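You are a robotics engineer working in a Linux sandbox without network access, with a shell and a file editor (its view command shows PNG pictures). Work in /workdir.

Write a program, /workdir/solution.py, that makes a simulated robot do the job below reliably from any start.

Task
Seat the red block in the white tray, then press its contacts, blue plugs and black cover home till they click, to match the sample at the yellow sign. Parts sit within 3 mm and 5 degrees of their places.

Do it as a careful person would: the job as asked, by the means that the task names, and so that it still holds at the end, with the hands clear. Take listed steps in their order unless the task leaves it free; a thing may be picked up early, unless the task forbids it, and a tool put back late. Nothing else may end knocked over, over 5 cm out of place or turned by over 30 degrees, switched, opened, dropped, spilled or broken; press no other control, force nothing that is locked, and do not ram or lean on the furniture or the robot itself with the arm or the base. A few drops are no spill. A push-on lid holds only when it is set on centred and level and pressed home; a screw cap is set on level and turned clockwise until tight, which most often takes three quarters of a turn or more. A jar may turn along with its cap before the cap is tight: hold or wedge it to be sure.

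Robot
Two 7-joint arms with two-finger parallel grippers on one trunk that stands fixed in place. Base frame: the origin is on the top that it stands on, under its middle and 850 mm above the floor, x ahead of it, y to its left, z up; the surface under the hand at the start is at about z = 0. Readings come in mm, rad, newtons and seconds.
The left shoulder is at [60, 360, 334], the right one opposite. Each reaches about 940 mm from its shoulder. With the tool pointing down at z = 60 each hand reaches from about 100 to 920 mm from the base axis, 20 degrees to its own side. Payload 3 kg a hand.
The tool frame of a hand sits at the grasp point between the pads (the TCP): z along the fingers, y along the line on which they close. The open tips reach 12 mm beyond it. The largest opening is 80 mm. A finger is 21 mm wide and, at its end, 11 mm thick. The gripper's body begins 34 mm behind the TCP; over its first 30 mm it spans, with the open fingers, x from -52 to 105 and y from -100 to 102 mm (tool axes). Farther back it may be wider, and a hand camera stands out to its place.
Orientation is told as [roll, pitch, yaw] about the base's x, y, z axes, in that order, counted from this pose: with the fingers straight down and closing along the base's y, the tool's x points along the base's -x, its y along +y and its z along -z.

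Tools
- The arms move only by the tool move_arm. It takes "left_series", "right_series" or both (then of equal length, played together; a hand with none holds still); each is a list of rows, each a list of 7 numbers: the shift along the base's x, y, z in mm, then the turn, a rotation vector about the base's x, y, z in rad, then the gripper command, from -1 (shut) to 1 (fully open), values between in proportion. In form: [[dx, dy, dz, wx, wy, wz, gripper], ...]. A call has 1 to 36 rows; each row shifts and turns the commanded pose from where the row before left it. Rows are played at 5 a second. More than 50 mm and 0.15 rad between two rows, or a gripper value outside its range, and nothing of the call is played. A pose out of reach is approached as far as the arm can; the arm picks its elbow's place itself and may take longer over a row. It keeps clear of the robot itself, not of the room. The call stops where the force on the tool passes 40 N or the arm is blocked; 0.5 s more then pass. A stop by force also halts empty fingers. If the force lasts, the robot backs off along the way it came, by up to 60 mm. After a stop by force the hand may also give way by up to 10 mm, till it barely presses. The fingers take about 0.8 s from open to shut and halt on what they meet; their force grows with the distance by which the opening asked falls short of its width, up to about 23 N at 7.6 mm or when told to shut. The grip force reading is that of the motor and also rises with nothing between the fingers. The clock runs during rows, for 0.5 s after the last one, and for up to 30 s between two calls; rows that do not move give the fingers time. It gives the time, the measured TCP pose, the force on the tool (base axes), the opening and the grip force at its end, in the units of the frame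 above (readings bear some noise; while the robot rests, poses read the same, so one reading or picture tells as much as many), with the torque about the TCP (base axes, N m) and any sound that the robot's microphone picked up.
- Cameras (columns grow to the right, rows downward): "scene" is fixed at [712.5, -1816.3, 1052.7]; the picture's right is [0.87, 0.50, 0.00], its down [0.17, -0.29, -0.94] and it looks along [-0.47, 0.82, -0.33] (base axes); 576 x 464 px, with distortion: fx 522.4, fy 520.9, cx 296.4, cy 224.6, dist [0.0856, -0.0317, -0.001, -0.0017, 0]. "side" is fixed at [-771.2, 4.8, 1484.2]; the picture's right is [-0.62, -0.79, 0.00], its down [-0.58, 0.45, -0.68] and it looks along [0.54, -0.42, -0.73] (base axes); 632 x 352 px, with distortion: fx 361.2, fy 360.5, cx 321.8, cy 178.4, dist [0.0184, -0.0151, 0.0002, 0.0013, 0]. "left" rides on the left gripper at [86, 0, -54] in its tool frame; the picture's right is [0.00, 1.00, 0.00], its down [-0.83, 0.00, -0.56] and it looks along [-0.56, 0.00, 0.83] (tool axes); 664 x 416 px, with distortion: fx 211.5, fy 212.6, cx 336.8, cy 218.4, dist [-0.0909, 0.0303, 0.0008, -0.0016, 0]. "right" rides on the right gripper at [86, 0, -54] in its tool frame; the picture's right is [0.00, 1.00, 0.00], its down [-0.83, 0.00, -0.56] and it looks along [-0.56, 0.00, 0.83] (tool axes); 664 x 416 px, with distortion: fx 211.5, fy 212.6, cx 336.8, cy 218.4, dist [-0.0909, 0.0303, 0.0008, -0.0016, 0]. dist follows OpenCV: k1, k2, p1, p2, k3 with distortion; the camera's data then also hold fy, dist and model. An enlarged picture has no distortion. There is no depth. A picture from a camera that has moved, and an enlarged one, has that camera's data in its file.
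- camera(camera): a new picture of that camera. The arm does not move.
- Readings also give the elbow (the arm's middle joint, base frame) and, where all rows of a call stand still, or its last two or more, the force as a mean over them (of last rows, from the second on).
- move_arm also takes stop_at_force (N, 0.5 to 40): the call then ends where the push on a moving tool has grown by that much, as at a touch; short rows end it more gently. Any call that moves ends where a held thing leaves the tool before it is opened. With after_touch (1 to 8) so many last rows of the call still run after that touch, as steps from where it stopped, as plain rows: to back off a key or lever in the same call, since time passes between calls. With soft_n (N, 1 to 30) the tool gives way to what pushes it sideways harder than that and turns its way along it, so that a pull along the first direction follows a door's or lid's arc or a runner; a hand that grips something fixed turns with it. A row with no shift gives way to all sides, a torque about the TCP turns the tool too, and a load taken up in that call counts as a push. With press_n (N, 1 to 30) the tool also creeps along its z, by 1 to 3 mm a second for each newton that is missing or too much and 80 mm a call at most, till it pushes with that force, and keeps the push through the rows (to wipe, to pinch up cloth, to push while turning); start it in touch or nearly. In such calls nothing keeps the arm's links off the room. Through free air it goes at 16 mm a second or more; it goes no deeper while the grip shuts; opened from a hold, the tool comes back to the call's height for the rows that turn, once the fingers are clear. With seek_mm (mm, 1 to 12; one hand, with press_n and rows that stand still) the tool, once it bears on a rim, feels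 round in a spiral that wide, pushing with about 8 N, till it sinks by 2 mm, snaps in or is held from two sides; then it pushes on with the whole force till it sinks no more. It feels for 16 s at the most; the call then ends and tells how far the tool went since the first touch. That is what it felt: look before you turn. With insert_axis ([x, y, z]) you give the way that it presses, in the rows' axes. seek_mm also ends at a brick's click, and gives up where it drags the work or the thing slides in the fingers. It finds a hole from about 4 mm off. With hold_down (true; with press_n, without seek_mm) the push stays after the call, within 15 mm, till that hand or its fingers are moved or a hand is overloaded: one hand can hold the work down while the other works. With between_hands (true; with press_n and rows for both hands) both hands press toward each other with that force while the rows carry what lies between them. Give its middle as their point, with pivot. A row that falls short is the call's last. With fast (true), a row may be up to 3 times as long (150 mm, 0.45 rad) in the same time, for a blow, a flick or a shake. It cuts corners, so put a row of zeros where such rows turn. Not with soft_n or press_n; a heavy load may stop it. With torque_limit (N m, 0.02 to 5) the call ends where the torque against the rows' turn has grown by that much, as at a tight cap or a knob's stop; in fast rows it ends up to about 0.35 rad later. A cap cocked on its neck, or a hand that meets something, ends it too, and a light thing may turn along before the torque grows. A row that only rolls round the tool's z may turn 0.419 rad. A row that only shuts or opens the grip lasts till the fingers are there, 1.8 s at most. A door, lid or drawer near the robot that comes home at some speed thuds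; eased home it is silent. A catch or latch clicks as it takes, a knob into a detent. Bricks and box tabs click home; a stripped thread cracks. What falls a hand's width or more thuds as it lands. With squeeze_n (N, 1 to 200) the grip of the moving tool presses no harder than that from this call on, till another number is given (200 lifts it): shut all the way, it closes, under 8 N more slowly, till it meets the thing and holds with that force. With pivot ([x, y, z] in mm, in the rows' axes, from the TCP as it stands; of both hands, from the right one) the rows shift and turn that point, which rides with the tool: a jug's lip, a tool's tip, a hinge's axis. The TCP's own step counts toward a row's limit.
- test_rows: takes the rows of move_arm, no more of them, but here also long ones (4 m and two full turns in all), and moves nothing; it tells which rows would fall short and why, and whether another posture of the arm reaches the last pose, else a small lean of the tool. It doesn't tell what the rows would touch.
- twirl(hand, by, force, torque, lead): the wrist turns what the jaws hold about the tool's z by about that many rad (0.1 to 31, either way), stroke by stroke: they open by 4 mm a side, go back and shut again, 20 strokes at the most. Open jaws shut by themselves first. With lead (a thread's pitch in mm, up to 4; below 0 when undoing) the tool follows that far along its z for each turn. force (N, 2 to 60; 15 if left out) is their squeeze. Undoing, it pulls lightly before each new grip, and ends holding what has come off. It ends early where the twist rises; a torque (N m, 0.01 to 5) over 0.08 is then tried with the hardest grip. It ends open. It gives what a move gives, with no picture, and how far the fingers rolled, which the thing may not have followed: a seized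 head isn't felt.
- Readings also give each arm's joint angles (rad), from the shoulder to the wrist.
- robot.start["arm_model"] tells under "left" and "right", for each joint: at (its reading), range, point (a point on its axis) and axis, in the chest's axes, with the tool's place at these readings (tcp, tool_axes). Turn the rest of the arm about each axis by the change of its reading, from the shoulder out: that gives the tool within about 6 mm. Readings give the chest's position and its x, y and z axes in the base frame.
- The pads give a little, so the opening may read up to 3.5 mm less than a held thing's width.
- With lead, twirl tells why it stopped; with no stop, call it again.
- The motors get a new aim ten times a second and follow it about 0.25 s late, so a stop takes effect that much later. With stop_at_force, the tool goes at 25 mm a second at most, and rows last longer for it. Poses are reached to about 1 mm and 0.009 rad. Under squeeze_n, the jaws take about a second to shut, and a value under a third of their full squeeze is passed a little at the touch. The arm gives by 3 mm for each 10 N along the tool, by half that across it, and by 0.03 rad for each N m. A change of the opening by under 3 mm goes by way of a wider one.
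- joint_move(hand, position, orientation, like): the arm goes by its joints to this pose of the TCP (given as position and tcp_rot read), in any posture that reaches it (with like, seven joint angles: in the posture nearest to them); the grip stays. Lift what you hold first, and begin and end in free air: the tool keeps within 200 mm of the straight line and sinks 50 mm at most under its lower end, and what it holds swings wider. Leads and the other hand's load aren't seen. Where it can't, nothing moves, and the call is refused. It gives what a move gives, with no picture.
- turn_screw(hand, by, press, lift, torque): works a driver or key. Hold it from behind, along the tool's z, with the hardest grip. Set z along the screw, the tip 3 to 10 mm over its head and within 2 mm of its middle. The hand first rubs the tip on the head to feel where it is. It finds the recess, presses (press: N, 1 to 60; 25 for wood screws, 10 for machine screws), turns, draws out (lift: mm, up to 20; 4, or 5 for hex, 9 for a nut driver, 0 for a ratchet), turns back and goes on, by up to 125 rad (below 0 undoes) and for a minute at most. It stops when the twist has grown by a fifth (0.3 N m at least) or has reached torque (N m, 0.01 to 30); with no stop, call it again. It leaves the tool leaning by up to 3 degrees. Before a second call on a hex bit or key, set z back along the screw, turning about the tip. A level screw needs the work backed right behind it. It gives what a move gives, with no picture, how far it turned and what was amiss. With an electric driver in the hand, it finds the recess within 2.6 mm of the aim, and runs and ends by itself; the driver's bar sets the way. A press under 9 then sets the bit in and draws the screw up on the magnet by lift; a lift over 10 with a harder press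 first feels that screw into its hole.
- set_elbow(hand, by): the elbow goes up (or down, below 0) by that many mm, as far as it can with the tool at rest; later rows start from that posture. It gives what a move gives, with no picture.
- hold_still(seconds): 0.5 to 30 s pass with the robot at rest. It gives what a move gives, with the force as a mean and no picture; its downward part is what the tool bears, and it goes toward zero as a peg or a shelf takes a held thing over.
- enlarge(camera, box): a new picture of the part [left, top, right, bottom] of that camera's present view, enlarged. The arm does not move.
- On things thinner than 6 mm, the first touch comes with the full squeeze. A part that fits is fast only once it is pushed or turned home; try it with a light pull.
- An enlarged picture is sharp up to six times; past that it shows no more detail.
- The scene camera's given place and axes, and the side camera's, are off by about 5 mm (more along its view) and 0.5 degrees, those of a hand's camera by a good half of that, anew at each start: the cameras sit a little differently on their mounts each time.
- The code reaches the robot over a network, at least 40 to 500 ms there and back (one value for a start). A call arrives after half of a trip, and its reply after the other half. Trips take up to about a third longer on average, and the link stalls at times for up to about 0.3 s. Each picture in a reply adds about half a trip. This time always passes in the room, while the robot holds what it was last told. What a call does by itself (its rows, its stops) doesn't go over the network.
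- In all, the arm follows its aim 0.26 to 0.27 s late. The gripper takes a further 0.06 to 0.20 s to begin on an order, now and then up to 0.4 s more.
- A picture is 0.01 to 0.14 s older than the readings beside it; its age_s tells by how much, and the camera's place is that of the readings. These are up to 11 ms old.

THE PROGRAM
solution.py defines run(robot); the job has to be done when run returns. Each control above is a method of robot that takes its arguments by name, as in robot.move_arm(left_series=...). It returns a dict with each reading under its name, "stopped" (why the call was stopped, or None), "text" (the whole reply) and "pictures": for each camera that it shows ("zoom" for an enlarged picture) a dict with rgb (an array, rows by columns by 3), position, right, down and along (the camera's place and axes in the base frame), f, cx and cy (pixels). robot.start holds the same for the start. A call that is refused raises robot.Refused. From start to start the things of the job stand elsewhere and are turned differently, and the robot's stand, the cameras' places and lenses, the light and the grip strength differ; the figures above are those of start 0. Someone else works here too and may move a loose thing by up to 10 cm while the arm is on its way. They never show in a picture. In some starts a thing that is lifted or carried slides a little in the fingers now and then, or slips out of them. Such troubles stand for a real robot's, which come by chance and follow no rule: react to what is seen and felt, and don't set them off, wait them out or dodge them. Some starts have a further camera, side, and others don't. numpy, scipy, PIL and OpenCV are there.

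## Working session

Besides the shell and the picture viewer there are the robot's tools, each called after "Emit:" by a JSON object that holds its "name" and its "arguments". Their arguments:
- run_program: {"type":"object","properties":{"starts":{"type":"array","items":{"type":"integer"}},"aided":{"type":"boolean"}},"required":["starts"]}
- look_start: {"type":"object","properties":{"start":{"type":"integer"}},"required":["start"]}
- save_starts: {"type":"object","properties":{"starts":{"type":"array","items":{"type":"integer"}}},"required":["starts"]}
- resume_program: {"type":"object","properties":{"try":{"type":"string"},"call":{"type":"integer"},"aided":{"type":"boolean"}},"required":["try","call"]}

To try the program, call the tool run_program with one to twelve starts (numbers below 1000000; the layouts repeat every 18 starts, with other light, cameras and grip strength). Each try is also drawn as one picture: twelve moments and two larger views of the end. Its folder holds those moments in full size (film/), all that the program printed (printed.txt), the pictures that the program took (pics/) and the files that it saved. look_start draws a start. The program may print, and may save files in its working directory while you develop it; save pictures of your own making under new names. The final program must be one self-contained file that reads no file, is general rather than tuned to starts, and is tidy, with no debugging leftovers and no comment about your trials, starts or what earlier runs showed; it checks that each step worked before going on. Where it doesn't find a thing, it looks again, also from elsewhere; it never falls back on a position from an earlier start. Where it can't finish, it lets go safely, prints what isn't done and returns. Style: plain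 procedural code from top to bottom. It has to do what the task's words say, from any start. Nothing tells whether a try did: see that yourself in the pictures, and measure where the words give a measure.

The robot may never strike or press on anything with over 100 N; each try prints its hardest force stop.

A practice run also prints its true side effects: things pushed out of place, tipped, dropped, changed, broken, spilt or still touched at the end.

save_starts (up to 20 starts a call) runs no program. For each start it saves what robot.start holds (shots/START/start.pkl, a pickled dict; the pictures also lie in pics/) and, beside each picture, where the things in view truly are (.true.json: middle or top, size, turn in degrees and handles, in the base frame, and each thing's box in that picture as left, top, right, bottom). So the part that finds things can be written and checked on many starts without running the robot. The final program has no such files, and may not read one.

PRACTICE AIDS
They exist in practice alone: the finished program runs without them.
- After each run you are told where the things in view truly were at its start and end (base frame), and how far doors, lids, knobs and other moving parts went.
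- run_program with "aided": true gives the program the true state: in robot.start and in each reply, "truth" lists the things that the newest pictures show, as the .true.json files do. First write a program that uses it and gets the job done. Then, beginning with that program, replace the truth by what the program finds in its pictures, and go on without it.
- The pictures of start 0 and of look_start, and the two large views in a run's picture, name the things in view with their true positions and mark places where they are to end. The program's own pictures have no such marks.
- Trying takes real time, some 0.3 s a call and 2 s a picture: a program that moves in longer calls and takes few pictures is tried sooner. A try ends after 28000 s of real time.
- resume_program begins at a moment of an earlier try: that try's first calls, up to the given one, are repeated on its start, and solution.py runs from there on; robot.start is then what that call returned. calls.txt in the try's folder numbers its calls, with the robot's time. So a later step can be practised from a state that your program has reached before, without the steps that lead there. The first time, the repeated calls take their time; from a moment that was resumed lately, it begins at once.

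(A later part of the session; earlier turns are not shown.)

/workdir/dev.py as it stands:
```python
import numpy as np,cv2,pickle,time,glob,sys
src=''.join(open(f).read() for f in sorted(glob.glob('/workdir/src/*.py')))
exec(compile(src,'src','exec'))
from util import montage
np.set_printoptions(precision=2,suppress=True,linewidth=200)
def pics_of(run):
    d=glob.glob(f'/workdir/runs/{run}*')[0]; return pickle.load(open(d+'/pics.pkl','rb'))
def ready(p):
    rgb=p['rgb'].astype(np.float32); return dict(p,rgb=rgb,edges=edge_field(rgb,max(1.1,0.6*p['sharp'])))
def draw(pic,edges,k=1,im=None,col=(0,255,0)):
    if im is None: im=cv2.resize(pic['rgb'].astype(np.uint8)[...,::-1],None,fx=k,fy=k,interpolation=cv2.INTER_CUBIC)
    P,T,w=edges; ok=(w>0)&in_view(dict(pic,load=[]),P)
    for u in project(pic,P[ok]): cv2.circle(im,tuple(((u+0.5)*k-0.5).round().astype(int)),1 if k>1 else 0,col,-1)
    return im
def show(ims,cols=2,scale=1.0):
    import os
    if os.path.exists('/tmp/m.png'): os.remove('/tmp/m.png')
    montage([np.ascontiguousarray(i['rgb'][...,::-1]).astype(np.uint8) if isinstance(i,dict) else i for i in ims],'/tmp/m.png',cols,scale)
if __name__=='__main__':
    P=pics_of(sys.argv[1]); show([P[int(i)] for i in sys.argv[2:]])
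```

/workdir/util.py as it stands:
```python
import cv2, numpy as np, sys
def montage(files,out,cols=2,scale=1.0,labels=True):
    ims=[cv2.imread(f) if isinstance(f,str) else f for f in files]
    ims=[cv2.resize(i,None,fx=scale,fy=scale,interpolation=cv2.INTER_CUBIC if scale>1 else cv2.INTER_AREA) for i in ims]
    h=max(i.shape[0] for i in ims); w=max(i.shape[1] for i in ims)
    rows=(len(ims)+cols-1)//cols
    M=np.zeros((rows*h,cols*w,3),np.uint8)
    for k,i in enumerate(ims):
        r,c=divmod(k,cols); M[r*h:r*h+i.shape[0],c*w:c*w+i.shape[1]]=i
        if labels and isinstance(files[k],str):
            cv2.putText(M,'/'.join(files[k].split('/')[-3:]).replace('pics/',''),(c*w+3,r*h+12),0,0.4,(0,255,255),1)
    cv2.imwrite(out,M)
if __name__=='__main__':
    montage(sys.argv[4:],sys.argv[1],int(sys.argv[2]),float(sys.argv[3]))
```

```bash
cd /workdir; cat runs/010_start3/trace.txt | cut -c1-230 | sed -n '/== seat_pin/,$p' | head -120; cat x2.py | head -60
```

```text
 111.8 == seat_pin 0 silver real 164 cpu 35
 111.8  grasp silver [right,<222.0 -30.3 32.4|165.0 0.0 0.0>] 22
 117.0   play r 6  <225.5 63.6 157.3|164.8 0.2 -0.1> err [-0.4  1.8  2.3] F [ 0.  -0.4 -0.5] w 21.70 
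 117.0   photo 17 r settle [-0.7 -0.   0.2]
 119.4   play r 3  <220.8 -31.1 154.2|165.1 0.0 -0.2> err [-1.2 -0.8 -0.8] F [-0.3 -0.3 -0.7] w 21.70 
 119.4   photo 18 r settle [-0.5 -0.3 -0.2]
 119.4  find_pins [pic17,pic18] s[220.8 -30.1  21.2   0.3]:0.68 s[236.2 -16.8  20.8   2. ]:0.18 s[237.1 -41.9  21.6   6. ]:0.10
 119.4  grasp silver [right,<220.8 -30.1 33.2|165.0 0.0 0.0>] 22
 125.2   play r 1  <221.0 -30.8 125.1|165.1 0.0 0.1> err [ 0.2 -0.7  0.1] F [0.4 0.2 0.5] w 21.70 
 127.3   play r 4  <220.5 -30.6 61.4|165.1 0.0 0.1> err [-0.3 -0.5  0.2] F [-0.2  1.2 -0.5] w 21.70 
 129.3   play r 3 {'stop_at_force': 4.0} <220.8 -28.6 32.2|165.1 0.0 0.1> err [-0.   1.5 -1. ] F [-1.2 -0.5  0.4] w 21.70 
 130.5   play r 1  <220.9 -28.6 32.2|164.8 0.0 0.1> err [0.1 0.  0. ] F [-0.4 -0.1  0.2] w 6.90 
 133.7   play r 9  <483.9 47.2 113.6|141.1 -0.2 0.1> err [ 0.1 -2.6  0.4] F [ 0.  -0.6 -1.1] w 6.90 
 133.7   photo 19 r settle [-1.1 -0.   0.4]
 133.7  held0 <0.0 -0.1 33.0|0.0 0.0 0.2>
 133.7  held pic19 <8.8 0.1 28.5|0.0 8.6 0.1> 0.37
 133.7  base pic19 True <446.3 63.6 14.3|141.3 -0.0 0.0> 0.79
 139.3   play r 2  <480.0 54.4 110.9|141.4 -8.3 0.0> err [-0.   1.7  1.1] F [ 0.1 -0.8 -0.7] w 6.90 
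 139.3   photo 20 r settle [-1.  -0.4  0.1]
 139.3  held0 <8.8 0.1 28.5|0.0 8.6 0.1>
 139.3  held pic20 <13.6 0.1 28.2|0.0 22.1 0.0> 0.53
 139.3  base pic20 True <446.3 63.5 14.5|141.2 -0.0 0.0> 0.81
 145.1   play r 2  <481.3 51.1 110.8|140.8 -22.3 0.4> err [-0.5  0.  -0.9] F [ 0.3  0.2 -0.2] w 6.90 
 145.1   photo 21 r settle [-0.4 -0.3  0.2]
 145.1  held0 <13.6 0.1 28.2|0.0 22.1 0.0>
 145.1  held pic21 <5.5 0.2 27.8|0.0 -1.6 0.0> 0.52
 145.1  base pic21 True <446.9 63.4 14.7|141.0 -0.0 0.0> 0.80
 145.1 PRINT silver pin 1: it could not be lined up with its hole
 145.1 == seat_pin 0 silver real 230 cpu 51
 151.0   play r 4  <479.7 53.5 107.9|141.4 1.5 -0.3> err [ 0.6 -0.2 -0.5] F [-1.4 -0.3 -0.1] w 6.90 
 151.0   photo 22 r settle [-0.7  0.2  0.5]
 151.0  held0 <5.5 0.2 27.8|0.0 -1.6 0.0>
 151.0  held pic22 <1.8 0.3 32.1|-0.0 1.2 0.1> 0.48
 151.0  base pic22 True <446.8 63.2 14.8|141.2 -0.0 0.0> 0.77
 157.0   play r 3 {'stop_at_force': 5.0} <482.9 51.3 79.2|141.4 -0.9 0.3> err [-0.3  0.8  0.8] F [-0.3  0.2  0.3] w 6.90 
 158.1   play r 1 {'stop_at_force': 5.0} <483.1 50.1 75.0|141.4 -1.3 0.0> err [-0.1 -0.4 -0.4] F [-1.5  0.5  0.3] w 6.90 
 160.1   play r 4 {'stop_at_force': 3.5} <484.1 50.1 65.0|141.4 -1.3 0.0> err [ 1.  -0.   0.9] F [-0.4 -1.  -0.1] w 6.90 ["stopped in row 4 (right hand): the force on the tool changed by as much as was asked; the commanded pose no
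 160.1  sink -0.89
 162.4   play r 8 {'stop_at_force': 16.0} <484.1 50.2 55.4|141.4 -1.2 0.0> err [ 0.   0.1 12.5] F [ 0.  -0.4  1.4] w 6.90 ['heard: snap', "stopped in row 7 (right hand): the force on the tool changed by as much as was asked; the c
 162.4  sink 4.51
 163.6   play r 1  <483.3 49.8 55.5|141.4 -1.3 0.0> err [-0.8 -0.4  0.1] F [-0.1 -0.7 -0.2] w 16.00 
 164.7   play r 1  <484.0 50.9 95.5|141.4 -1.2 0.0> err [0.7 1.1 0. ] F [-0.1 -0.3  0.2] w 16.00 
 164.7 == seat_pin 1 gold real 264 cpu 55
 164.7  grasp gold [right,<503.6 -34.7 33.0|135.0 0.0 0.0>] 22
 169.1   play r 3  <550.8 42.2 154.8|134.9 -0.3 0.1> err [-2.3 -0.9 -0.2] F [-1.   0.5 -1. ] w 21.60 
 169.1   photo 23 r settle [-0.5  0.2  0.6]
 171.5   play r 3  <506.4 -33.9 154.2|135.0 -0.1 -0.2> err [ 2.8  0.8 -0.8] F [0.3 0.1 0.3] w 21.60 
 171.5   photo 24 r settle [-1.8  0.2  0.3]
 171.5  find_pins [pic23,pic24] g[503.1 -35.   20.7   0.7]:0.78 s[510.1  11.5   6.1  90.3]:0.19 g[494.6 -28.5   9.   90.4]:0.12 s[464.4 -41.9  22.5   5.8]:0.12 s[449.9 -39.9   2.9  96. ]:0.13
 171.5  grasp gold [right,<503.1 -35.0 32.7|135.0 0.0 0.0>] 22
 176.7   play r 1  <503.1 -35.6 125.9|135.0 -0.1 0.0> err [ 0.  -0.6  0.9] F [ 0.2 -0.2  0.8] w 21.60 
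 178.8   play r 4  <501.5 -34.2 60.2|135.0 0.3 0.1> err [-1.6  0.8 -0.5] F [-0.1  0.4 -0.4] w 21.60 
 180.7   play r 3 {'stop_at_force': 4.0} <504.2 -35.5 32.2|135.0 -0.2 0.0> err [ 1.1 -0.5 -0.5] F [-0.5 -0.8 -0.2] w 21.60 
 182.2   play r 1  <504.2 -35.5 32.1|134.9 -0.1 0.0> err [ 0.   0.  -0.1] F [0.5 0.  0.5] w 4.90 
 184.7   play r 6  <464.4 64.3 112.4|141.2 0.8 -0.1> err [ 0.2 -1.  -1.4] F [0.2 0.2 0.4] w 4.90 
 184.7   photo 25 r settle [-1.4  0.5  0.3]
 184.7  held0 <-0.2 0.0 33.0|0.0 -0.7 -0.0>
 184.7  held pic25 <-2.0 0.3 34.1|0.0 1.0 0.1> 0.57
 184.7  base pic25 True <446.8 63.3 14.8|141.2 -0.0 0.0> 0.81
 190.6   play r 4 {'stop_at_force': 5.0} <466.3 64.0 82.3|141.3 -1.0 0.0> err [-0.3  0.2  2. ] F [ 0.3  0.2 -0.8] w 4.90 
 192.7   play r 6 {'stop_at_force': 3.5} <466.4 65.1 66.8|141.3 -1.0 -0.1> err [0.1 1.1 0.7] F [0.6 0.2 2.1] w 4.90 
 192.7  sink -1.01
 195.2   play r 8 {'stop_at_force': 16.0} <466.1 64.8 55.3|141.3 -1.0 0.0> err [-0.3 -0.3 10.5] F [-0.4 -0.9  2.2] w 4.90 ['heard: snap', "stopped in row 8 (right hand): the force on the tool changed by as much as was asked; the c
 195.2  sink 2.49
 196.7   play r 1  <466.3 64.1 55.1|141.3 -1.0 0.0> err [ 0.2 -0.7 -0.2] F [-1.3 -0.2 -0.4] w 13.90 
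 197.9   play r 1  <466.8 64.7 96.3|141.3 -0.9 0.0> err [0.5 0.6 1.2] F [1.2 0.  0.5] w 13.90 
 197.9 == seat_pin 2 silver real 315 cpu 63
 197.9  grasp silver [right,<370.5 -142.4 32.7|135.0 0.0 0.0>] 22
 201.5   play r 4  <419.1 -63.0 153.6|135.1 -0.3 0.0> err [-0.9  1.6 -1.4] F [-0.2  0.6  0.1] w 21.80 
 201.5   photo 26 r settle [-0.8  0.   0.3]
 203.9   play r 3  <370.0 -143.3 155.5|135.2 0.0 0.0> err [-0.5 -0.9  0.5] F [-0.4 -1.2  0.7] w 21.80 
 203.9   photo 27 r settle [-0.4  0.2  0.3]
 203.9  find_pins [pic26,pic27] s[ 405.7 -162.3   20.     1.2]:0.63 s[ 378.8 -140.3   23.8    1.3]:0.23 s[ 353.9 -161.8    2.4   97. ]:0.22 s[ 365.1 -136.9    5.4   89.9]:0.15 s[ 389.2 -101.8   20.3    2.5]:0.14 s[ 373.2 -180.6   
 203.9  grasp silver [right,<405.7 -162.3 32.0|135.0 0.0 0.0>] 22
 203.9   noway r <327.9 -211.8 155.0|135.0 0.0 0.0> strain 1.04
 209.6   play r 3  <455.2 -85.6 154.7|134.7 0.1 0.3> err [-0.  -1.  -0.3] F [-0.3  0.1  0.6] w 21.80 
 209.6   photo 28 r settle [-0.6  0.1  0.5]
 212.0   play r 3  <407.0 -163.1 154.2|135.1 -0.1 -0.5> err [ 1.3 -0.8 -0.8] F [1.  0.3 0.9] w 21.80 
 212.0   photo 29 r settle [-0.8  0.   0.1]
 212.0  find_pins [pic28,pic29] s[ 405.9 -162.2   20.1    1.1]:0.52 s[ 366.7 -139.2    2.    90. ]:0.28 s[ 363.1 -191.7    1.8   95.9]:0.24 s[ 374.2 -145.5   20.8    2.3]:0.17 s[ 395.7 -154.2    5.4   89.7]:0.20 s[ 367.2 -180.    
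 212.0  grasp silver [right,<405.9 -162.2 32.1|135.0 0.0 0.0>] 22
 217.7   play r 1  <406.2 -161.6 126.3|135.2 0.3 0.5> err [0.3 0.6 1.3] F [-0.9 -0.2 -0.1] w 21.80 
 219.8   play r 4  <405.1 -161.6 60.7|134.6 -0.1 -0.1> err [-0.8  0.6  0.6] F [ 0.2 -0.1 -0.3] w 21.80 
 221.8   play r 3 {'stop_at_force': 4.0} <406.0 -162.3 31.8|135.1 -0.1 0.0> err [ 0.1 -0.1 -0.3] F [-0.6  0.5 -0.1] w 21.80 
 223.3   play r 1  <406.0 -162.4 31.9|135.1 -0.1 -0.1> err [ 0.  -0.1  0.1] F [-0.3  0.3  0.4] w 6.80 
 226.7   play r 9  <443.1 80.7 113.7|141.3 1.0 -0.1> err [-1.7 -0.3 -0.1] F [-0.4  0.6 -0.2] w 6.80 
 226.7   photo 30 r settle [-0.8 -0.5  0. ]
 226.7  held0 <-0.4 0.1 33.0|-0.0 -1.1 -0.2>
 226.7  held pic30 <5.3 0.3 35.0|0.0 22.2 0.1> 0.47
 226.7  base pic30 True <447.1 63.3 14.8|141.2 -0.0 0.0> 0.82
 238.2   play r 19  <438.9 78.0 115.3|6.2 -22.1 0.1> err [ 2.  -1.6  0.1] F [ 0.  -0.3  0. ] w 6.80 
 238.2   photo 31 r settle [-0.4  0.3 -0.2]
 238.2  held0 <5.3 0.3 35.0|0.0 22.2 0.1>
 238.2  held pic31 <1.3 0.2 31.9|-0.0 2.2 0.0> 0.50
 238.2  base pic31 True <446.8 63.7 14.8|141.1 -0.0 0.0> 0.78
 249.2   play r 17  <446.3 82.9 111.8|125.7 -2.3 0.0> err [ 1.3  1.5 -0.9] F [-0.4 -1.6  0.3] w 6.80 
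 249.2   photo 32 r settle [-0.9  0.2  0.2]
 249.2  held0 <1.3 0.2 31.9|-0.0 2.2 0.0>
 249.2  held pic32 <4.0 0.2 29.1|-0.0 1.0 -0.0> 0.42
 249.2  base pic32 True <447.0 63.4 14.8|141.1 -0.0 0.0> 0.84
 255.4   play r 4 {'stop_at_force': 5.0} <443.0 83.4 75.0|126.2 -1.3 -0.1> err [-0.3 -0.5 -0.5] F [-0.1 -0.6  0.2] w 6.80 
 256.4   play r 1 {'stop_at_force': 5.0} <444.2 83.4 72.6|125.7 -0.8 0.0> err [ 0.9 -0.5  0.1] F [ 0.   0.1 -0.7] w 6.80 
 257.5   play r 1 {'stop_at_force': 5.0} <442.4 84.2 71.5|125.7 -0.8 0.0> err [-0.9  0.3  0.5] F [-0.5  0.1  0.2] w 6.80 
 258.8   play r 1 {'stop_at_force': 5.0} <442.4 84.2 71.0|125.7 -0.8 0.0> err [-0.9  0.3  0.8] F [-0.8 -0.2  0.5] w 6.80 ["stopped in row 1 (right hand): the force on the tool changed by as much as was asked; the commanded pose no
 258.8 PRINT silver pin 3: the hand touched something on its way
 259.8   play r 1  <443.4 84.3 110.1|125.7 -0.8 0.1> err [1.  0.1 0.1] F [ 0.1 -0.1  0.5] w 6.80 
 259.8 == seat_pin 2 silver real 423 cpu 87
 261.4   play r 1  <442.3 84.0 110.0|125.7 -1.2 -0.1> err [-1.   0.1  0. ] F [ 0.4  0.4 -0.9] w 6.80 
 261.4   photo 33 r settle [-0.6  0.2  0.4]
 261.4  held0 <4.0 0.2 29.1|-0.0 1.0 -0.0>
 261.4  held pic33 <-2.4 0.2 35.5|-0.0 3.3 -0.1> 0.40
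 261.4  base pic33 True <447.0 63.4 14.8|141.1 -0.0 0.0> 0.84
 267.4   play r 3 {'stop_at_force': 5.0} <447.5 78.4 82.4|125.8 -3.2 -0.1> err [-0.3  0.9  0.7] F [-0.2 -0.3 -1. ] w 6.80 
 268.6   play r 1 {'stop_at_force': 5.0} <448.2 77.6 79.0|125.8 -3.2 -0.1> err [0.4 0.1 0.3] F [ 0.7 -0.4  0.1] w 6.80 
 270.4   play r 4 {'stop_at_force': 3.5} <448.0 77.3 71.2|125.9 -3.2 -0.1> err [-0.2 -0.3  3.7] F [ 1.2 -0.7  0.4] w 6.80 ["stopped in row 4 (right hand): the force on the tool changed by as much as was asked; the commanded pose n
 270.4  sink 2.00
 270.4 PRINT silver pin 3: it did not go into its hole
 271.4   play r 1  <448.3 76.7 110.1|125.8 -3.2 -0.1> err [ 0.3 -0.6  0.1] F [ 0.5  0.1 -0.9] w 6.80 
 271.4 == seat_pin 2 silver real 442 cpu 90
 273.4   play r 3  <448.1 79.2 115.2|140.9 -3.4 0.3> err [-0.5  0.9 -1. ] F [-0.4  0.1  0.6] w 6.80 

def run(robot):
    np.set_printoptions(precision=1,suppress=True,linewidth=200)
    cell=SimpleNamespace(robot=robot,now={},opening={'left':80,'right':20},clicks=0,load={}); note(cell,robot.start)
    h='right'; mount=compose(inverse(tool_pose(cell,h)),camera_pose(robot.start['pictures'][h])); move(cell,'left',tool_at([350,580,400],0))
    cmd=tool_pose(cell,h)
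    def go(goal,step=44,pic=True,**k):
        nonlocal cmd
        P=glide(h,cmd,goal,step)
        rows=[[*map(float,b[0]-a[0]),*map(float,Rotation.from_matrix(b[1]@a[1].T).as_rotvec()),-0.5] for a,b in zip([cmd]+P,P)]
        note(cell,robot.move_arm(right_series=rows,**k)); d=goal[0]-cmd[0]; cmd=goal; t=tool_pose(cell,h)
        E=lambda t:(t[0]-cmd[0],Rotation.from_matrix(t[1]@cmd[1].T).as_rotvec()*1000)
        c=compose(camera_pose(robot.enlarge(camera=h,box=[200,100,400,200])['pictures']['zoom']),inverse(mount))
        print(d,len(k),'e',*E(t),'cam',*E(c))
    for p,y in [([450,50,250],130),([300,-50,200],60),([550,-150,160],30),([450,50,160],140)]:
        go(tool_at(p,y)); go(cmd); go(shifted(cmd,-30*EZ)); go(shifted(cmd,-10*EZ),3,stop_at_force=5); go(shifted(cmd,np.array([1,-1,-3])),10,stop_at_force=5)
        go((cmd[0],Rotation.from_rotvec([.003,-.003,.002]).as_matrix()@cmd[1]))
```

```bash
cd /workdir; python3 dev.py 010_start3 17 18 19 25
```

```text
(no output)
```

View /tmp/m.png

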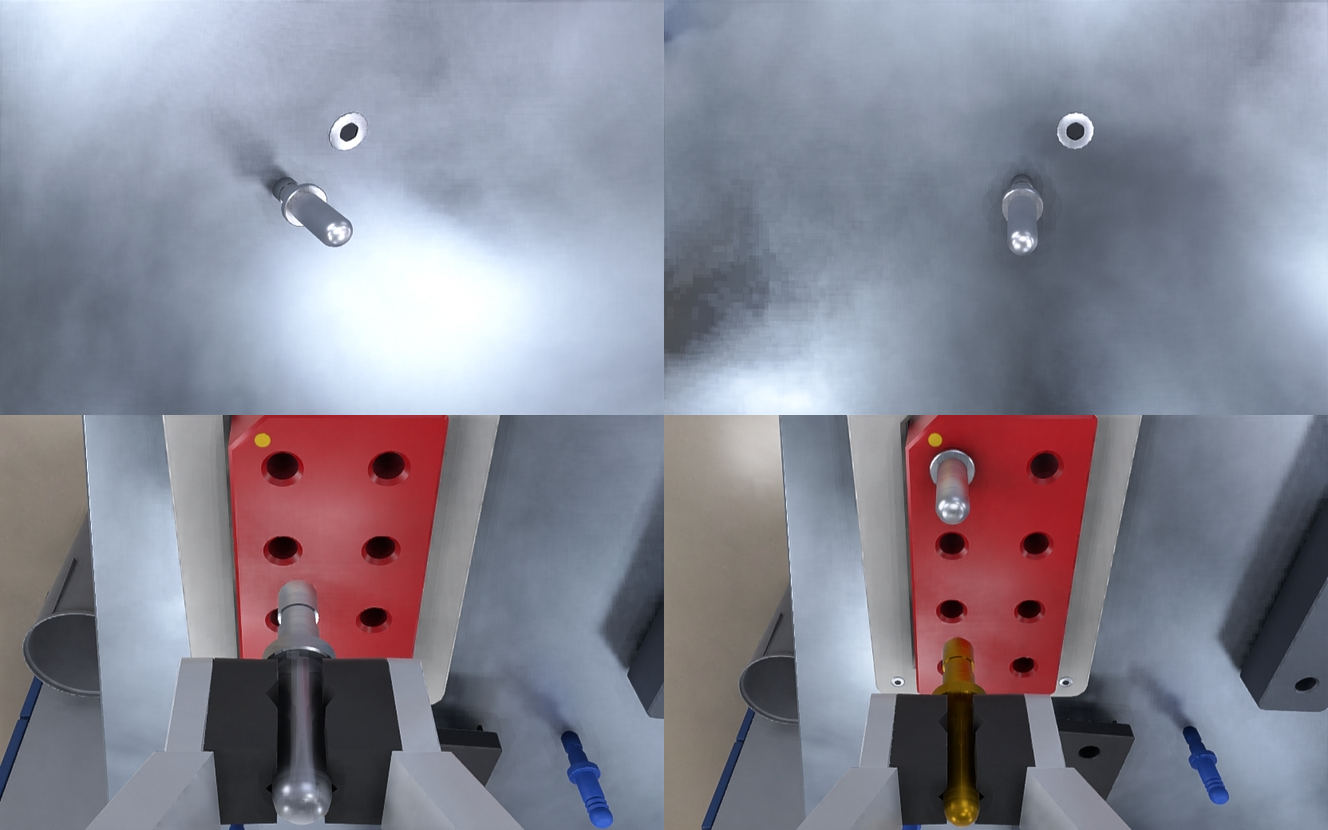

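```bash
cd /workdir; for s in 1 3; do echo == $s; cat runs/010_start$s/trace.txt | cut -c1-200 | sed -n '/== seat_block/,/== seat_pin/p' | head -50; done; cat runs/010_start3/trace.txt | cut -c1-230 | sed -n '/== seat_pin/,$p' | sed -n '120,220p' | grep -v photo; ls runs
```

```text
== 1
  65.3 == seat_block real 96 cpu 27
  65.3  grasp block [right,<570.8 -138.0 24.3|49.0 -0.0 0.0>] 68
  70.0   play r 12  <516.9 -61.3 155.9|49.2 0.2 0.3> err [0.9 2.5 0.9] F [-0.3 -0.1 -0.3] w 68.00 
  70.0   photo 11 r settle [-0.2  0.5  0.2]
  71.8   play r 3  <571.6 -140.0 153.9|49.1 0.0 -0.1> err [ 0.8 -2.  -1.1] F [-0.3 -0.2 -0.3] w 68.00 
  71.8   photo 12 r settle [0.1 0.3 0.1]
  71.8  find_part [pic11,pic12] block <570.8 -136.9 0.0|-131.0 -0.0 -0.0> 0.79
  71.8  find_pins [pic11,pic12] s[508.8 -74.9   4.7  92.5]:0.27 s[ 536.5 -177.7   21.1    3.9]:0.20 s[ 528.4 -131.5    7.5   98.4]:0.17 s[ 509.4 -164.7   21.3    3.2]:0.12
  71.8  grasp block [right,<570.8 -136.9 24.5|49.0 0.0 0.0>] 68
  77.2   play r 1  <571.6 -136.9 123.8|48.6 -0.2 0.0> err [ 0.8 -0.  -1.2] F [-0.2 -0.2  0. ] w 68.00 
  78.4   play r 2  <570.2 -138.0 54.0|49.1 0.3 -0.0> err [-0.6 -1.1  1.5] F [ 0.2  0.3 -0.6] w 68.00 
  80.3   play r 3 {'stop_at_force': 4.0} <569.3 -137.2 23.5|49.0 -0.2 0.2> err [-1.5 -0.3 -1. ] F [-0.4  0.6 -0.6] w 68.00 
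  82.1   play r 1  <569.3 -137.1 23.5|49.0 -0.3 0.2> err [0.  0.1 0. ] F [-0.8 -0.8  0.7] w 49.80 
  86.5 PRINT block: the block part slipped out of the fingers
  86.5 == seat_block real 125 cpu 31
  86.5 == survey right real 125 cpu 31
  90.2   play r 14  <464.6 74.2 210.8|48.6 17.9 -0.3> err [ 0.9 -1.2 -1. ] F [-0.1 -0.7  0.3] w 0.00 
  90.2   photo 13 r settle [-0.1  0.5 -0.1]
  92.8   play r 7  <661.8 -89.9 208.4|48.2 20.1 0.4> err [-1.   2.6 -1.2] F [-0.2  0.9 -0.2] w 0.00 
  92.8   photo 14 r settle [-0.2  0.2 -0.7]
  94.9   play r 4  <532.6 -57.3 229.8|48.0 5.1 -0.3> err [-0.8 -1.7  1.2] F [ 1.6  0.5 -0.5] w 0.00 
  94.9   photo 15 r settle [ 0.2  0.2 -0.2]
  94.9  find_part [pic13,pic14,pic15] block None None
  94.9  find_pins [pic13,pic14,pic15] g[388.2  56.4  20.7   2.1]:0.66 s[ 435.3 -153.8   20.4    0.6]:0.51 s[585.8 -74.4  20.2   3.7]:0.28 s[ 502.8 -101.5   19.9    0.7]:0.26 s[554.7 -80.2  20.    1.9]
  94.9 == survey right real 142 cpu 38
 103.8   play r 7  <297.0 53.6 321.6|48.2 7.6 0.2> err [ 1.  -0.4 -2.8] F [-0.4 -0.3 -0.2] w 0.00 
 103.8   photo 16 r settle [ 0.1  0.4 -0.3]
 106.5   play r 7  <541.4 -3.2 302.0|48.4 30.2 0.0> err [-0.1 -0.6  2.2] F [ 0.8 -1.   0. ] w 0.00 
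 106.5   photo 17 r settle [-0.4  0.2 -0.3]
 109.3   play r 4  <487.3 -98.6 322.7|48.1 10.3 0.2> err [-0.8  2.8  1. ] F [ 0.4 -0.1  0.9] w 0.00 
 109.3   photo 18 r settle [-0.3  0.6 -0.3]
 112.9   play r 8  <350.7 151.8 301.1|48.4 27.6 -0.1> err [ 0.8 -1.6 -0.5] F [ 0.5  0.6 -0.1] w 0.00 
 112.9   photo 19 r settle [ 0.   0.4 -0.3]
 112.9  find_part [pic16,pic17,pic18,pic19] tray <492.2 -2.3 -0.4|114.2 -0.0 -0.0> 0.90
 112.9  find_part [pic16,pic17,pic18,pic19] block None None
 112.9  find_part [pic16,pic17,pic18,pic19] cover <333.0 139.2 -1.6|44.5 -0.0 -0.0> 0.71
 112.9  find_part [pic16,pic17,pic18,pic19] rack <357.6 -25.7 -0.5|134.9 0.0 0.0> 0.67
 112.9  find_pins [pic16,pic17,pic18,pic19] b[264.9   0.6  18.6   0.3]:0.69 b[218.7 -67.7  18.6   0.5]:0.67 g[388.1  55.4  20.8   1. ]:0.61 g[331.5  65.8  21.3   0.9]:0.56 s[310.7 -27.   20.5   1.6]:0
 112.9 == survey left real 187 cpu 64
 112.9   noway l <384.0 -48.7 327.2|48.3 5.1 0.0> strain 0.95
 112.9   noway l <450.4 99.1 296.6|48.3 32.9 -0.0> strain 0.92
 112.9   noway l <555.3 -81.1 307.4|48.3 21.0 -0.0> strain 0.94
 112.9   noway l <281.6 134.2 311.8|48.3 17.0 -0.0> strain 0.95
 112.9   noway l <491.5 -102.1 319.9|48.3 10.4 -0.0> strain 0.94
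 112.9   noway l <344.5 154.2 301.0|48.3 27.6 0.0> strain 0.92
 112.9   noway l <537.8 1.7 298.6|48.3 30.3 0.0> strain 0.94
 112.9   noway l <297.5 49.6 323.6|48.3 7.7 -0.0> strain 0.97
== 3
  69.1 == seat_block real 101 cpu 28
  69.1  grasp block [right,<569.0 -94.1 24.2|80.7 0.0 -0.0>] 68
  75.5   play r 16  <484.7 -59.2 154.2|81.1 0.1 0.0> err [ 1.3  0.7 -0.8] F [1.1 0.2 0.7] w 67.90 
  75.5   photo 11 r settle [-0.5  0.2  0.1]
  78.1   play r 3  <569.2 -95.8 156.7|80.4 0.0 -0.1> err [ 0.2 -1.7  1.7] F [-0.5  0.3 -0.3] w 67.90 
  78.1   photo 12 r settle [-0.3  0.3  0.7]
  78.1  find_part [pic11,pic12] block <568.4 -93.3 -0.2|80.6 0.0 0.0> 0.89
  78.1  find_pins [pic11,pic12] g[503.6 -34.7  21.    0.5]:0.71 s[ 555.1 -152.     3.7   93.7]:0.18 s[ 555.1 -145.2   20.4    2.3]:0.16 s[ 528.7 -114.5    6.1   96.1]:0.16 s[535.6 -62.2   2.8  95.3]:0
  78.1  grasp block [right,<568.4 -93.3 24.3|80.6 0.0 0.0>] 68
  83.8   play r 1  <567.2 -90.9 123.3|80.4 0.0 -0.1> err [-1.2  2.4 -1.7] F [ 0.3 -0.5  0. ] w 67.90 
  85.4   play r 2  <567.7 -95.1 52.6|81.0 0.0 -0.1> err [-0.7 -1.8  0.3] F [-0.6  1.3 -0.5] w 67.90 
  87.5   play r 3 {'stop_at_force': 4.0} <570.0 -92.9 25.3|80.5 0.0 0.0> err [1.6 0.4 1. ] F [-0.1  0.7 -0.9] w 67.90 
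  89.4   play r 1  <570.0 -92.9 25.3|80.5 0.0 0.0> err [0. 0. 0.] F [-0.3 -0.6 -0.1] w 49.60 
  93.0   play r 11  <408.2 93.3 140.5|141.3 -0.2 0.0> err [-1.3 -0.5  0.5] F [ 0.3 -0.6 -2.1] w 49.90 
  93.0   photo 13 r settle [-1.2  0.3 -0.2]
  93.0  base pic13 True <447.3 63.4 -0.8|141.1 0.0 0.0> 0.91
  95.2   play r 2  <448.1 64.8 84.8|141.2 0.2 0.2> err [ 0.8  1.4 -1.9] F [-0.9  0.  -1.2] w 49.70 
  95.2   photo 14 r settle [-0.3 -0.6  0.1]
  95.2  held0 <0.0 -0.0 24.5|0.0 0.0 0.0>
  95.2  held pic14 <0.9 0.2 31.4|0.1 0.1 0.2> 0.79
 100.1   play r 3 {'stop_at_force': 5.0} <445.7 62.5 63.5|141.3 -0.2 0.0> err [-1.2 -1.7  1.5] F [-0.4  0.  -1.6] w 49.70 
 101.2   play r 1 {'stop_at_force': 5.0} <447.8 65.1 58.9|141.3 -0.2 0.0> err [ 0.9  0.9 -0.1] F [ 0.3  0.1 -1.6] w 49.70 
 102.3   play r 1 {'stop_at_force': 5.0} <446.9 64.9 56.8|141.3 0.0 0.7> err [ 0.   0.7 -0.7] F [ 0.1  1.  -1.4] w 49.70 
 103.4   play r 1 {'stop_at_force': 5.0} <446.7 64.0 56.8|141.3 -0.2 0.0> err [-0.2 -0.2  0.1] F [ 0.5  0.2 -1.3] w 49.70 
 105.6   play r 6 {'stop_at_force': 8.0} <447.4 63.5 46.1|141.3 -0.2 0.0> err [ 0.7 -0.5  4.6] F [ 0.2 -0.2  0. ] w 49.70 ["stopped in row 6 (right hand): the force on the tool changed by as much as w
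 105.6  sink 0.55
 106.9   play r 1  <446.5 62.8 45.9|141.3 -0.2 0.0> err [-0.9 -0.7 -0.2] F [0.4 0.4 0.2] w 58.90 
 109.2   play r 5  <486.6 148.0 155.7|141.3 -0.2 0.2> err [-0.6  2.5  0.7] F [-0.1  0.5  0.5] w 58.90 
 109.2   photo 15 r settle [-0.9 -0.4  0.1]
 111.8   play r 3  <448.8 60.8 153.3|141.2 -0.2 -0.1> err [ 2.3 -2.  -1.7] F [ 0.  -0.2 -0.4] w 58.90 
 111.8   photo 16 r settle [-0.8  0.4  0.5]
 111.8 == seat_pin 0 silver real 164 cpu 35
 273.4   play r 3  <448.1 79.2 115.2|140.9 -3.4 0.3> err [-0.5  0.9 -1. ] F [-0.4  0.1  0.6] w 6.80 
 273.4  held0 <-2.4 0.2 35.5|-0.0 3.3 -0.1>
 273.4  held pic34 <1.7 0.3 32.1|-0.0 3.3 -0.1> 0.45
 273.4  base pic34 True <446.9 63.6 14.9|141.1 -0.0 0.0> 0.85
 279.4   play r 4 {'stop_at_force': 5.0} <445.6 81.1 76.6|140.9 -3.1 -0.1> err [ 0.3 -0.1 -1.9] F [ 0.3  0.4 -0.3] w 6.80 
 281.3   play r 5 {'stop_at_force': 3.5} <446.1 80.1 66.8|140.9 -3.1 -0.3> err [ 0.5 -1.   2.5] F [ 1.8 -0.4  0.5] w 6.80 
 281.3  sink 0.80
 283.6   play r 8 {'stop_at_force': 16.0} <446.1 80.7 54.9|141.1 -3.1 -0.3> err [ 0.   0.6 11.9] F [0.8 0.  0.8] w 6.80 ['heard: snap', "stopped in row 7 (right hand): the force on the tool changed by as much as was asked; the com
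 283.6  sink 3.90
 285.3   play r 1  <446.1 80.7 54.8|141.1 -3.1 -0.3> err [ 0.   0.  -0.1] F [ 0.   0.1 -0.6] w 15.70 
 286.4   play r 1  <446.1 80.5 93.0|141.1 -3.0 -0.4> err [ 0.  -0.2 -1.8] F [-0.4  0.1 -0.8] w 15.70 
 286.4 == seat_pin 5 silver real 466 cpu 93
 286.4  grasp silver [right,<453.8 -44.6 32.5|135.0 0.0 0.0>] 22
 289.7   play r 3  <503.3 33.9 158.7|135.1 -0.5 0.3> err [-0.   0.7  3.7] F [-0.6 -0.5  0. ] w 21.90 
 292.1   play r 3  <453.6 -42.3 153.9|134.7 0.3 -0.5> err [-0.2  2.3 -1.1] F [ 0.  -0.1 -0.2] w 21.90 
 292.1  find_pins [pic35,pic36] s[452.8 -43.7  20.2   1.1]:0.50 s[494.4   7.3   4.9  93.9]:0.32 s[426.9 -67.8   6.4  91.8]:0.16
 292.1  grasp silver [right,<452.8 -43.7 32.2|135.0 0.0 0.0>] 22
 297.1   play r 1  <452.4 -45.1 123.5|135.2 0.1 0.2> err [-0.4 -1.4 -1.5] F [-0.5  0.1 -0.3] w 21.90 
 300.0   play r 4  <454.9 -44.8 60.0|135.2 -0.4 0.1> err [ 2.1 -1.1 -0.2] F [-0.8 -0.2 -0.3] w 21.90 
 302.8   play r 3 {'stop_at_force': 4.0} <450.8 -43.5 32.7|134.7 0.3 -0.2> err [-2.   0.2  0.5] F [ 0.3 -0.2  0.9] w 21.90 
 304.2   play r 1  <450.9 -43.5 32.5|134.7 0.3 -0.2> err [ 0.1  0.  -0.2] F [-0.5  0.1  0. ] w 6.60 
 308.4   play r 14  <449.2 45.4 114.0|51.4 0.9 0.1> err [ 0.2 -0.7  0.1] F [ 0.5 -0.5  0.2] w 6.60 
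 308.4  held0 <-0.4 0.1 33.0|-0.0 -1.0 -0.2>
 308.4  held pic37 <8.7 0.2 34.0|0.0 23.1 0.0> 0.60
 308.4  base pic37 True <446.9 63.3 14.8|141.2 -0.0 0.0> 0.77
 314.3   play r 4  <445.6 41.9 115.8|51.0 -23.2 0.0> err [-0.1  0.5  0.4] F [ 0.9  0.2 -0.8] w 6.60 
 314.3  held0 <8.7 0.2 34.0|0.0 23.1 0.0>
 314.3  held pic38 <-0.1 0.4 35.5|0.0 1.7 0.0> 0.46
 314.3  base pic38 True <446.9 63.7 14.8|141.2 -0.0 0.0> 0.63
 319.9   play r 3  <447.1 44.1 116.8|51.3 -1.6 0.1> err [-1.3 -0.9  0.6] F [-0.2  0.3 -0.3] w 6.60 
 319.9  held0 <-0.1 0.4 35.5|0.0 1.7 0.0>
 319.9  held pic39 <2.9 0.3 32.1|0.0 0.5 0.0> 0.52
 319.9  base pic39 True <447.1 63.6 14.8|141.3 -0.0 0.0> 0.75
 325.9   play r 4 {'stop_at_force': 5.0} <451.0 48.5 76.8|51.4 -1.0 -0.2> err [ 0.1  0.6 -1.6] F [ 0.   0.2 -1. ] w 6.60 
 326.9   play r 1 {'stop_at_force': 5.0} <451.2 48.6 75.9|51.3 -0.3 0.2> err [0.3 0.7 0.5] F [ 0.6  0.6 -0.4] w 6.60 
 328.0   play r 1 {'stop_at_force': 5.0} <450.9 48.5 74.1|51.4 -0.3 0.2> err [0.  0.6 0.2] F [ 0.3  0.7 -0.6] w 6.60 
 329.1   play r 1 {'stop_at_force': 5.0} <450.8 47.2 72.8|51.4 -0.5 -0.5> err [-0.1 -0.7 -0.3] F [ 0.8 -0.4 -0.6] w 6.60 
 330.2   play r 1 {'stop_at_force': 5.0} <450.8 47.8 72.9|50.9 -0.7 -0.1> err [-0.1 -0.1  0.5] F [-0.3  0.2 -0.4] w 6.60 
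 331.7   play r 3 {'stop_at_force': 3.5} <451.6 48.2 69.2|50.9 -0.7 -0.1> err [0.8 0.4 5. ] F [-0.4 -0.4  0.3] w 6.60 ["stopped in row 3 (right hand): the force on the tool changed by as much as was asked; the commanded pose now l
 331.7  sink 3.30
 331.7 PRINT silver pin 6: it did not go into its hole
 332.7   play r 1  <451.1 47.1 110.2|51.2 -0.6 0.2> err [-0.5 -1.1  0.2] F [ 0.3 -0.3  0.5] w 6.60 
 332.7 == seat_pin 5 silver real 533 cpu 107
 334.3   play r 1  <450.5 48.7 113.9|51.2 -0.6 0.1> err [-0.4  0.8  1. ] F [ 0.2 -0.4 -0.3] w 6.60 
 334.3  held0 <2.9 0.3 32.1|0.0 0.5 0.0>
 334.3  held pic40 <3.6 0.2 30.9|0.0 -1.4 0.1> 0.49
 334.3  base pic40 True <447.5 63.8 14.8|141.5 -0.0 0.0> 0.78
 340.4   play r 4 {'stop_at_force': 5.0} <453.0 49.3 75.6|51.2 1.3 -0.0> err [ 0.5 -0.2 -1.5] F [ 0.   0.4 -0.2] w 6.60 
 341.5   play r 1 {'stop_at_force': 5.0} <452.8 49.2 74.6|51.2 1.3 -0.0> err [ 0.3 -0.3  0.5] F [ 0.2 -0.5  0.1] w 6.60 
 343.1   play r 4 {'stop_at_force': 3.5} <452.6 50.1 70.3|51.2 1.4 0.0> err [-0.2  0.9  7.4] F [-1.2  0.   1.8] w 6.60 ["stopped in row 4 (right hand): the force on the tool changed by as much as was asked; the commanded pose now 
 343.1  sink 5.68
 343.1 PRINT silver pin 6: it did not go into its hole
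 344.1   play r 1  <452.2 48.6 108.3|51.2 1.4 0.0> err [-0.4 -1.5 -1.7] F [-0.1  0.  -1.1] w 6.60 
 344.1 == seat_pin 5 silver real 550 cpu 111
 345.6   play r 1  <452.5 50.2 112.1|51.2 1.8 0.3> err [0.1 0.7 0.5] F [ 0.3  0.4 -0.2] w 6.60 
 345.6  held0 <3.6 0.2 30.9|0.0 -1.4 0.1>
 345.6  held pic41 <10.0 0.3 33.3|0.0 24.8 0.1> 0.58
 345.6  base pic41 True <447.5 64.1 14.7|141.2 -0.0 0.0> 0.79
 351.5   play r 4  <446.2 43.1 115.4|51.6 -24.9 -0.2> err [-0.4  0.7  0.3] F [ 0.6  0.5 -0.5] w 6.60 
 351.5  held0 <10.0 0.3 33.3|0.0 24.8 0.1>
 351.5  held pic42 <-0.3 0.4 35.3|0.0 0.2 0.0> 0.46
 351.5  base pic42 True <447.7 64.2 14.7|141.2 -0.0 0.0> 0.62
 358.1   play r 4  <450.1 45.6 116.5|51.0 -0.2 0.1> err [ 0.4 -0.5  0.5] F [ 0.2 -0.7 -0.3] w 6.60 
 358.1  held0 <-0.3 0.4 35.3|0.0 0.2 0.0>
 358.1  held pic43 <1.9 0.3 33.3|0.0 1.9 -0.0> 0.52
 358.1  base pic43 True <447.5 63.8 14.7|141.2 -0.0 0.0> 0.76
 365.3   play r 4 {'stop_at_force': 5.0} <450.3 45.5 80.0|51.0 -1.7 -0.2> err [ 0.2 -1.1  0.4] F [-0.7 -0.5 -0.3] w 6.60 
 366.3   play r 1 {'stop_at_force': 5.0} <450.5 46.9 76.1|51.0 -2.0 0.2> err [ 0.4  0.3 -0.5] F [ 0.5 -0.1  0.7] w 6.60 
 368.2   play r 4 {'stop_at_force': 3.5} <450.4 47.4 68.5|51.0 -2.0 0.2> err [-0.1  0.5  3.2] F [-0.5  0.4 -0.4] w 6.60 ["stopped in row 4 (right hand): the force on the tool changed by as much as was asked; the commanded pose now
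 368.2  sink 1.44
 370.8   play r 9 {'stop_at_force': 16.0} <450.6 47.2 55.3|50.9 -2.1 -0.0> err [ 0.2 -0.2 11.2] F [1.3 0.5 0.7] w 6.60 ['heard: snap', "stopped in row 9 (right hand): the force on the tool changed by as much as was asked; the comm
 370.8  sink 3.24
 372.2   play r 1  <450.3 48.3 55.3|50.9 -2.0 0.0> err [-0.3  1.1  0. ] F [ 1.2  0.1 -0.1] w 15.50 
 373.3   play r 1  <449.1 47.8 95.8|51.0 -2.0 0.0> err [-1.2 -0.5  0.5] F [ 1.1 -0.1 -0.2] w 15.50 
 373.3 == seat_pin 6 silver real 596 cpu 122
 373.3 PRINT silver pin 7: there is no room to take it
 374.5   play r 1  <449.5 47.6 110.7|50.9 -2.0 0.0> err [ 0.4 -0.2  0.7] F [ 0.8 -0.8  0.3] w 15.50 
 374.5 == seat_pin 6 silver real 597 cpu 122
 374.5  grasp silver [right,<349.1 178.8 35.2|135.0 12.0 0.0>] 22
 380.0   play r 12  <272.1 129.6 155.4|135.4 12.1 0.2> err [0.4 0.6 0.4] F [ 0.  -0.6  0.1] w 21.70 
 382.5   play r 3  <350.7 178.6 154.0|134.6 11.7 0.0> err [ 1.6 -0.2 -1. ] F [-0.5 -0.1 -0.1] w 21.70 
 382.5  find_pins [pic44,pic45] b[333.  197.7  19.8   0.1]:0.81 b[341.  189.1   3.9  93.4]:0.15
 382.5 PRINT silver pin 7: there is no room to take it
 382.5 == seat_pin 6 silver real 608 cpu 126
 382.5 == survey right real 608 cpu 126
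 388.3   play r 12  <270.5 156.3 311.5|52.6 17.8 -0.1> err [-0.6 -1.1 -0.5] F [ 0.3  0.2 -0.2] w 21.70 
 392.1   play r 9  <556.1 -47.0 309.9|52.6 20.0 -0.3> err [0.5 0.  0.1] F [-0.6  0.1  1.4] w 21.70 
002_start0
003_start0
004_start0
005_start0
006_start0
007_start13
007_start15
007_start3
007_start4
008_start1
008_start10
008_start11
008_start12
008_start16
008_start18
008_start2
008_start5
008_start6
008_start7
008_start8
008_start9
009_start4
010_start1
010_start3
011_start3
012_start3
```

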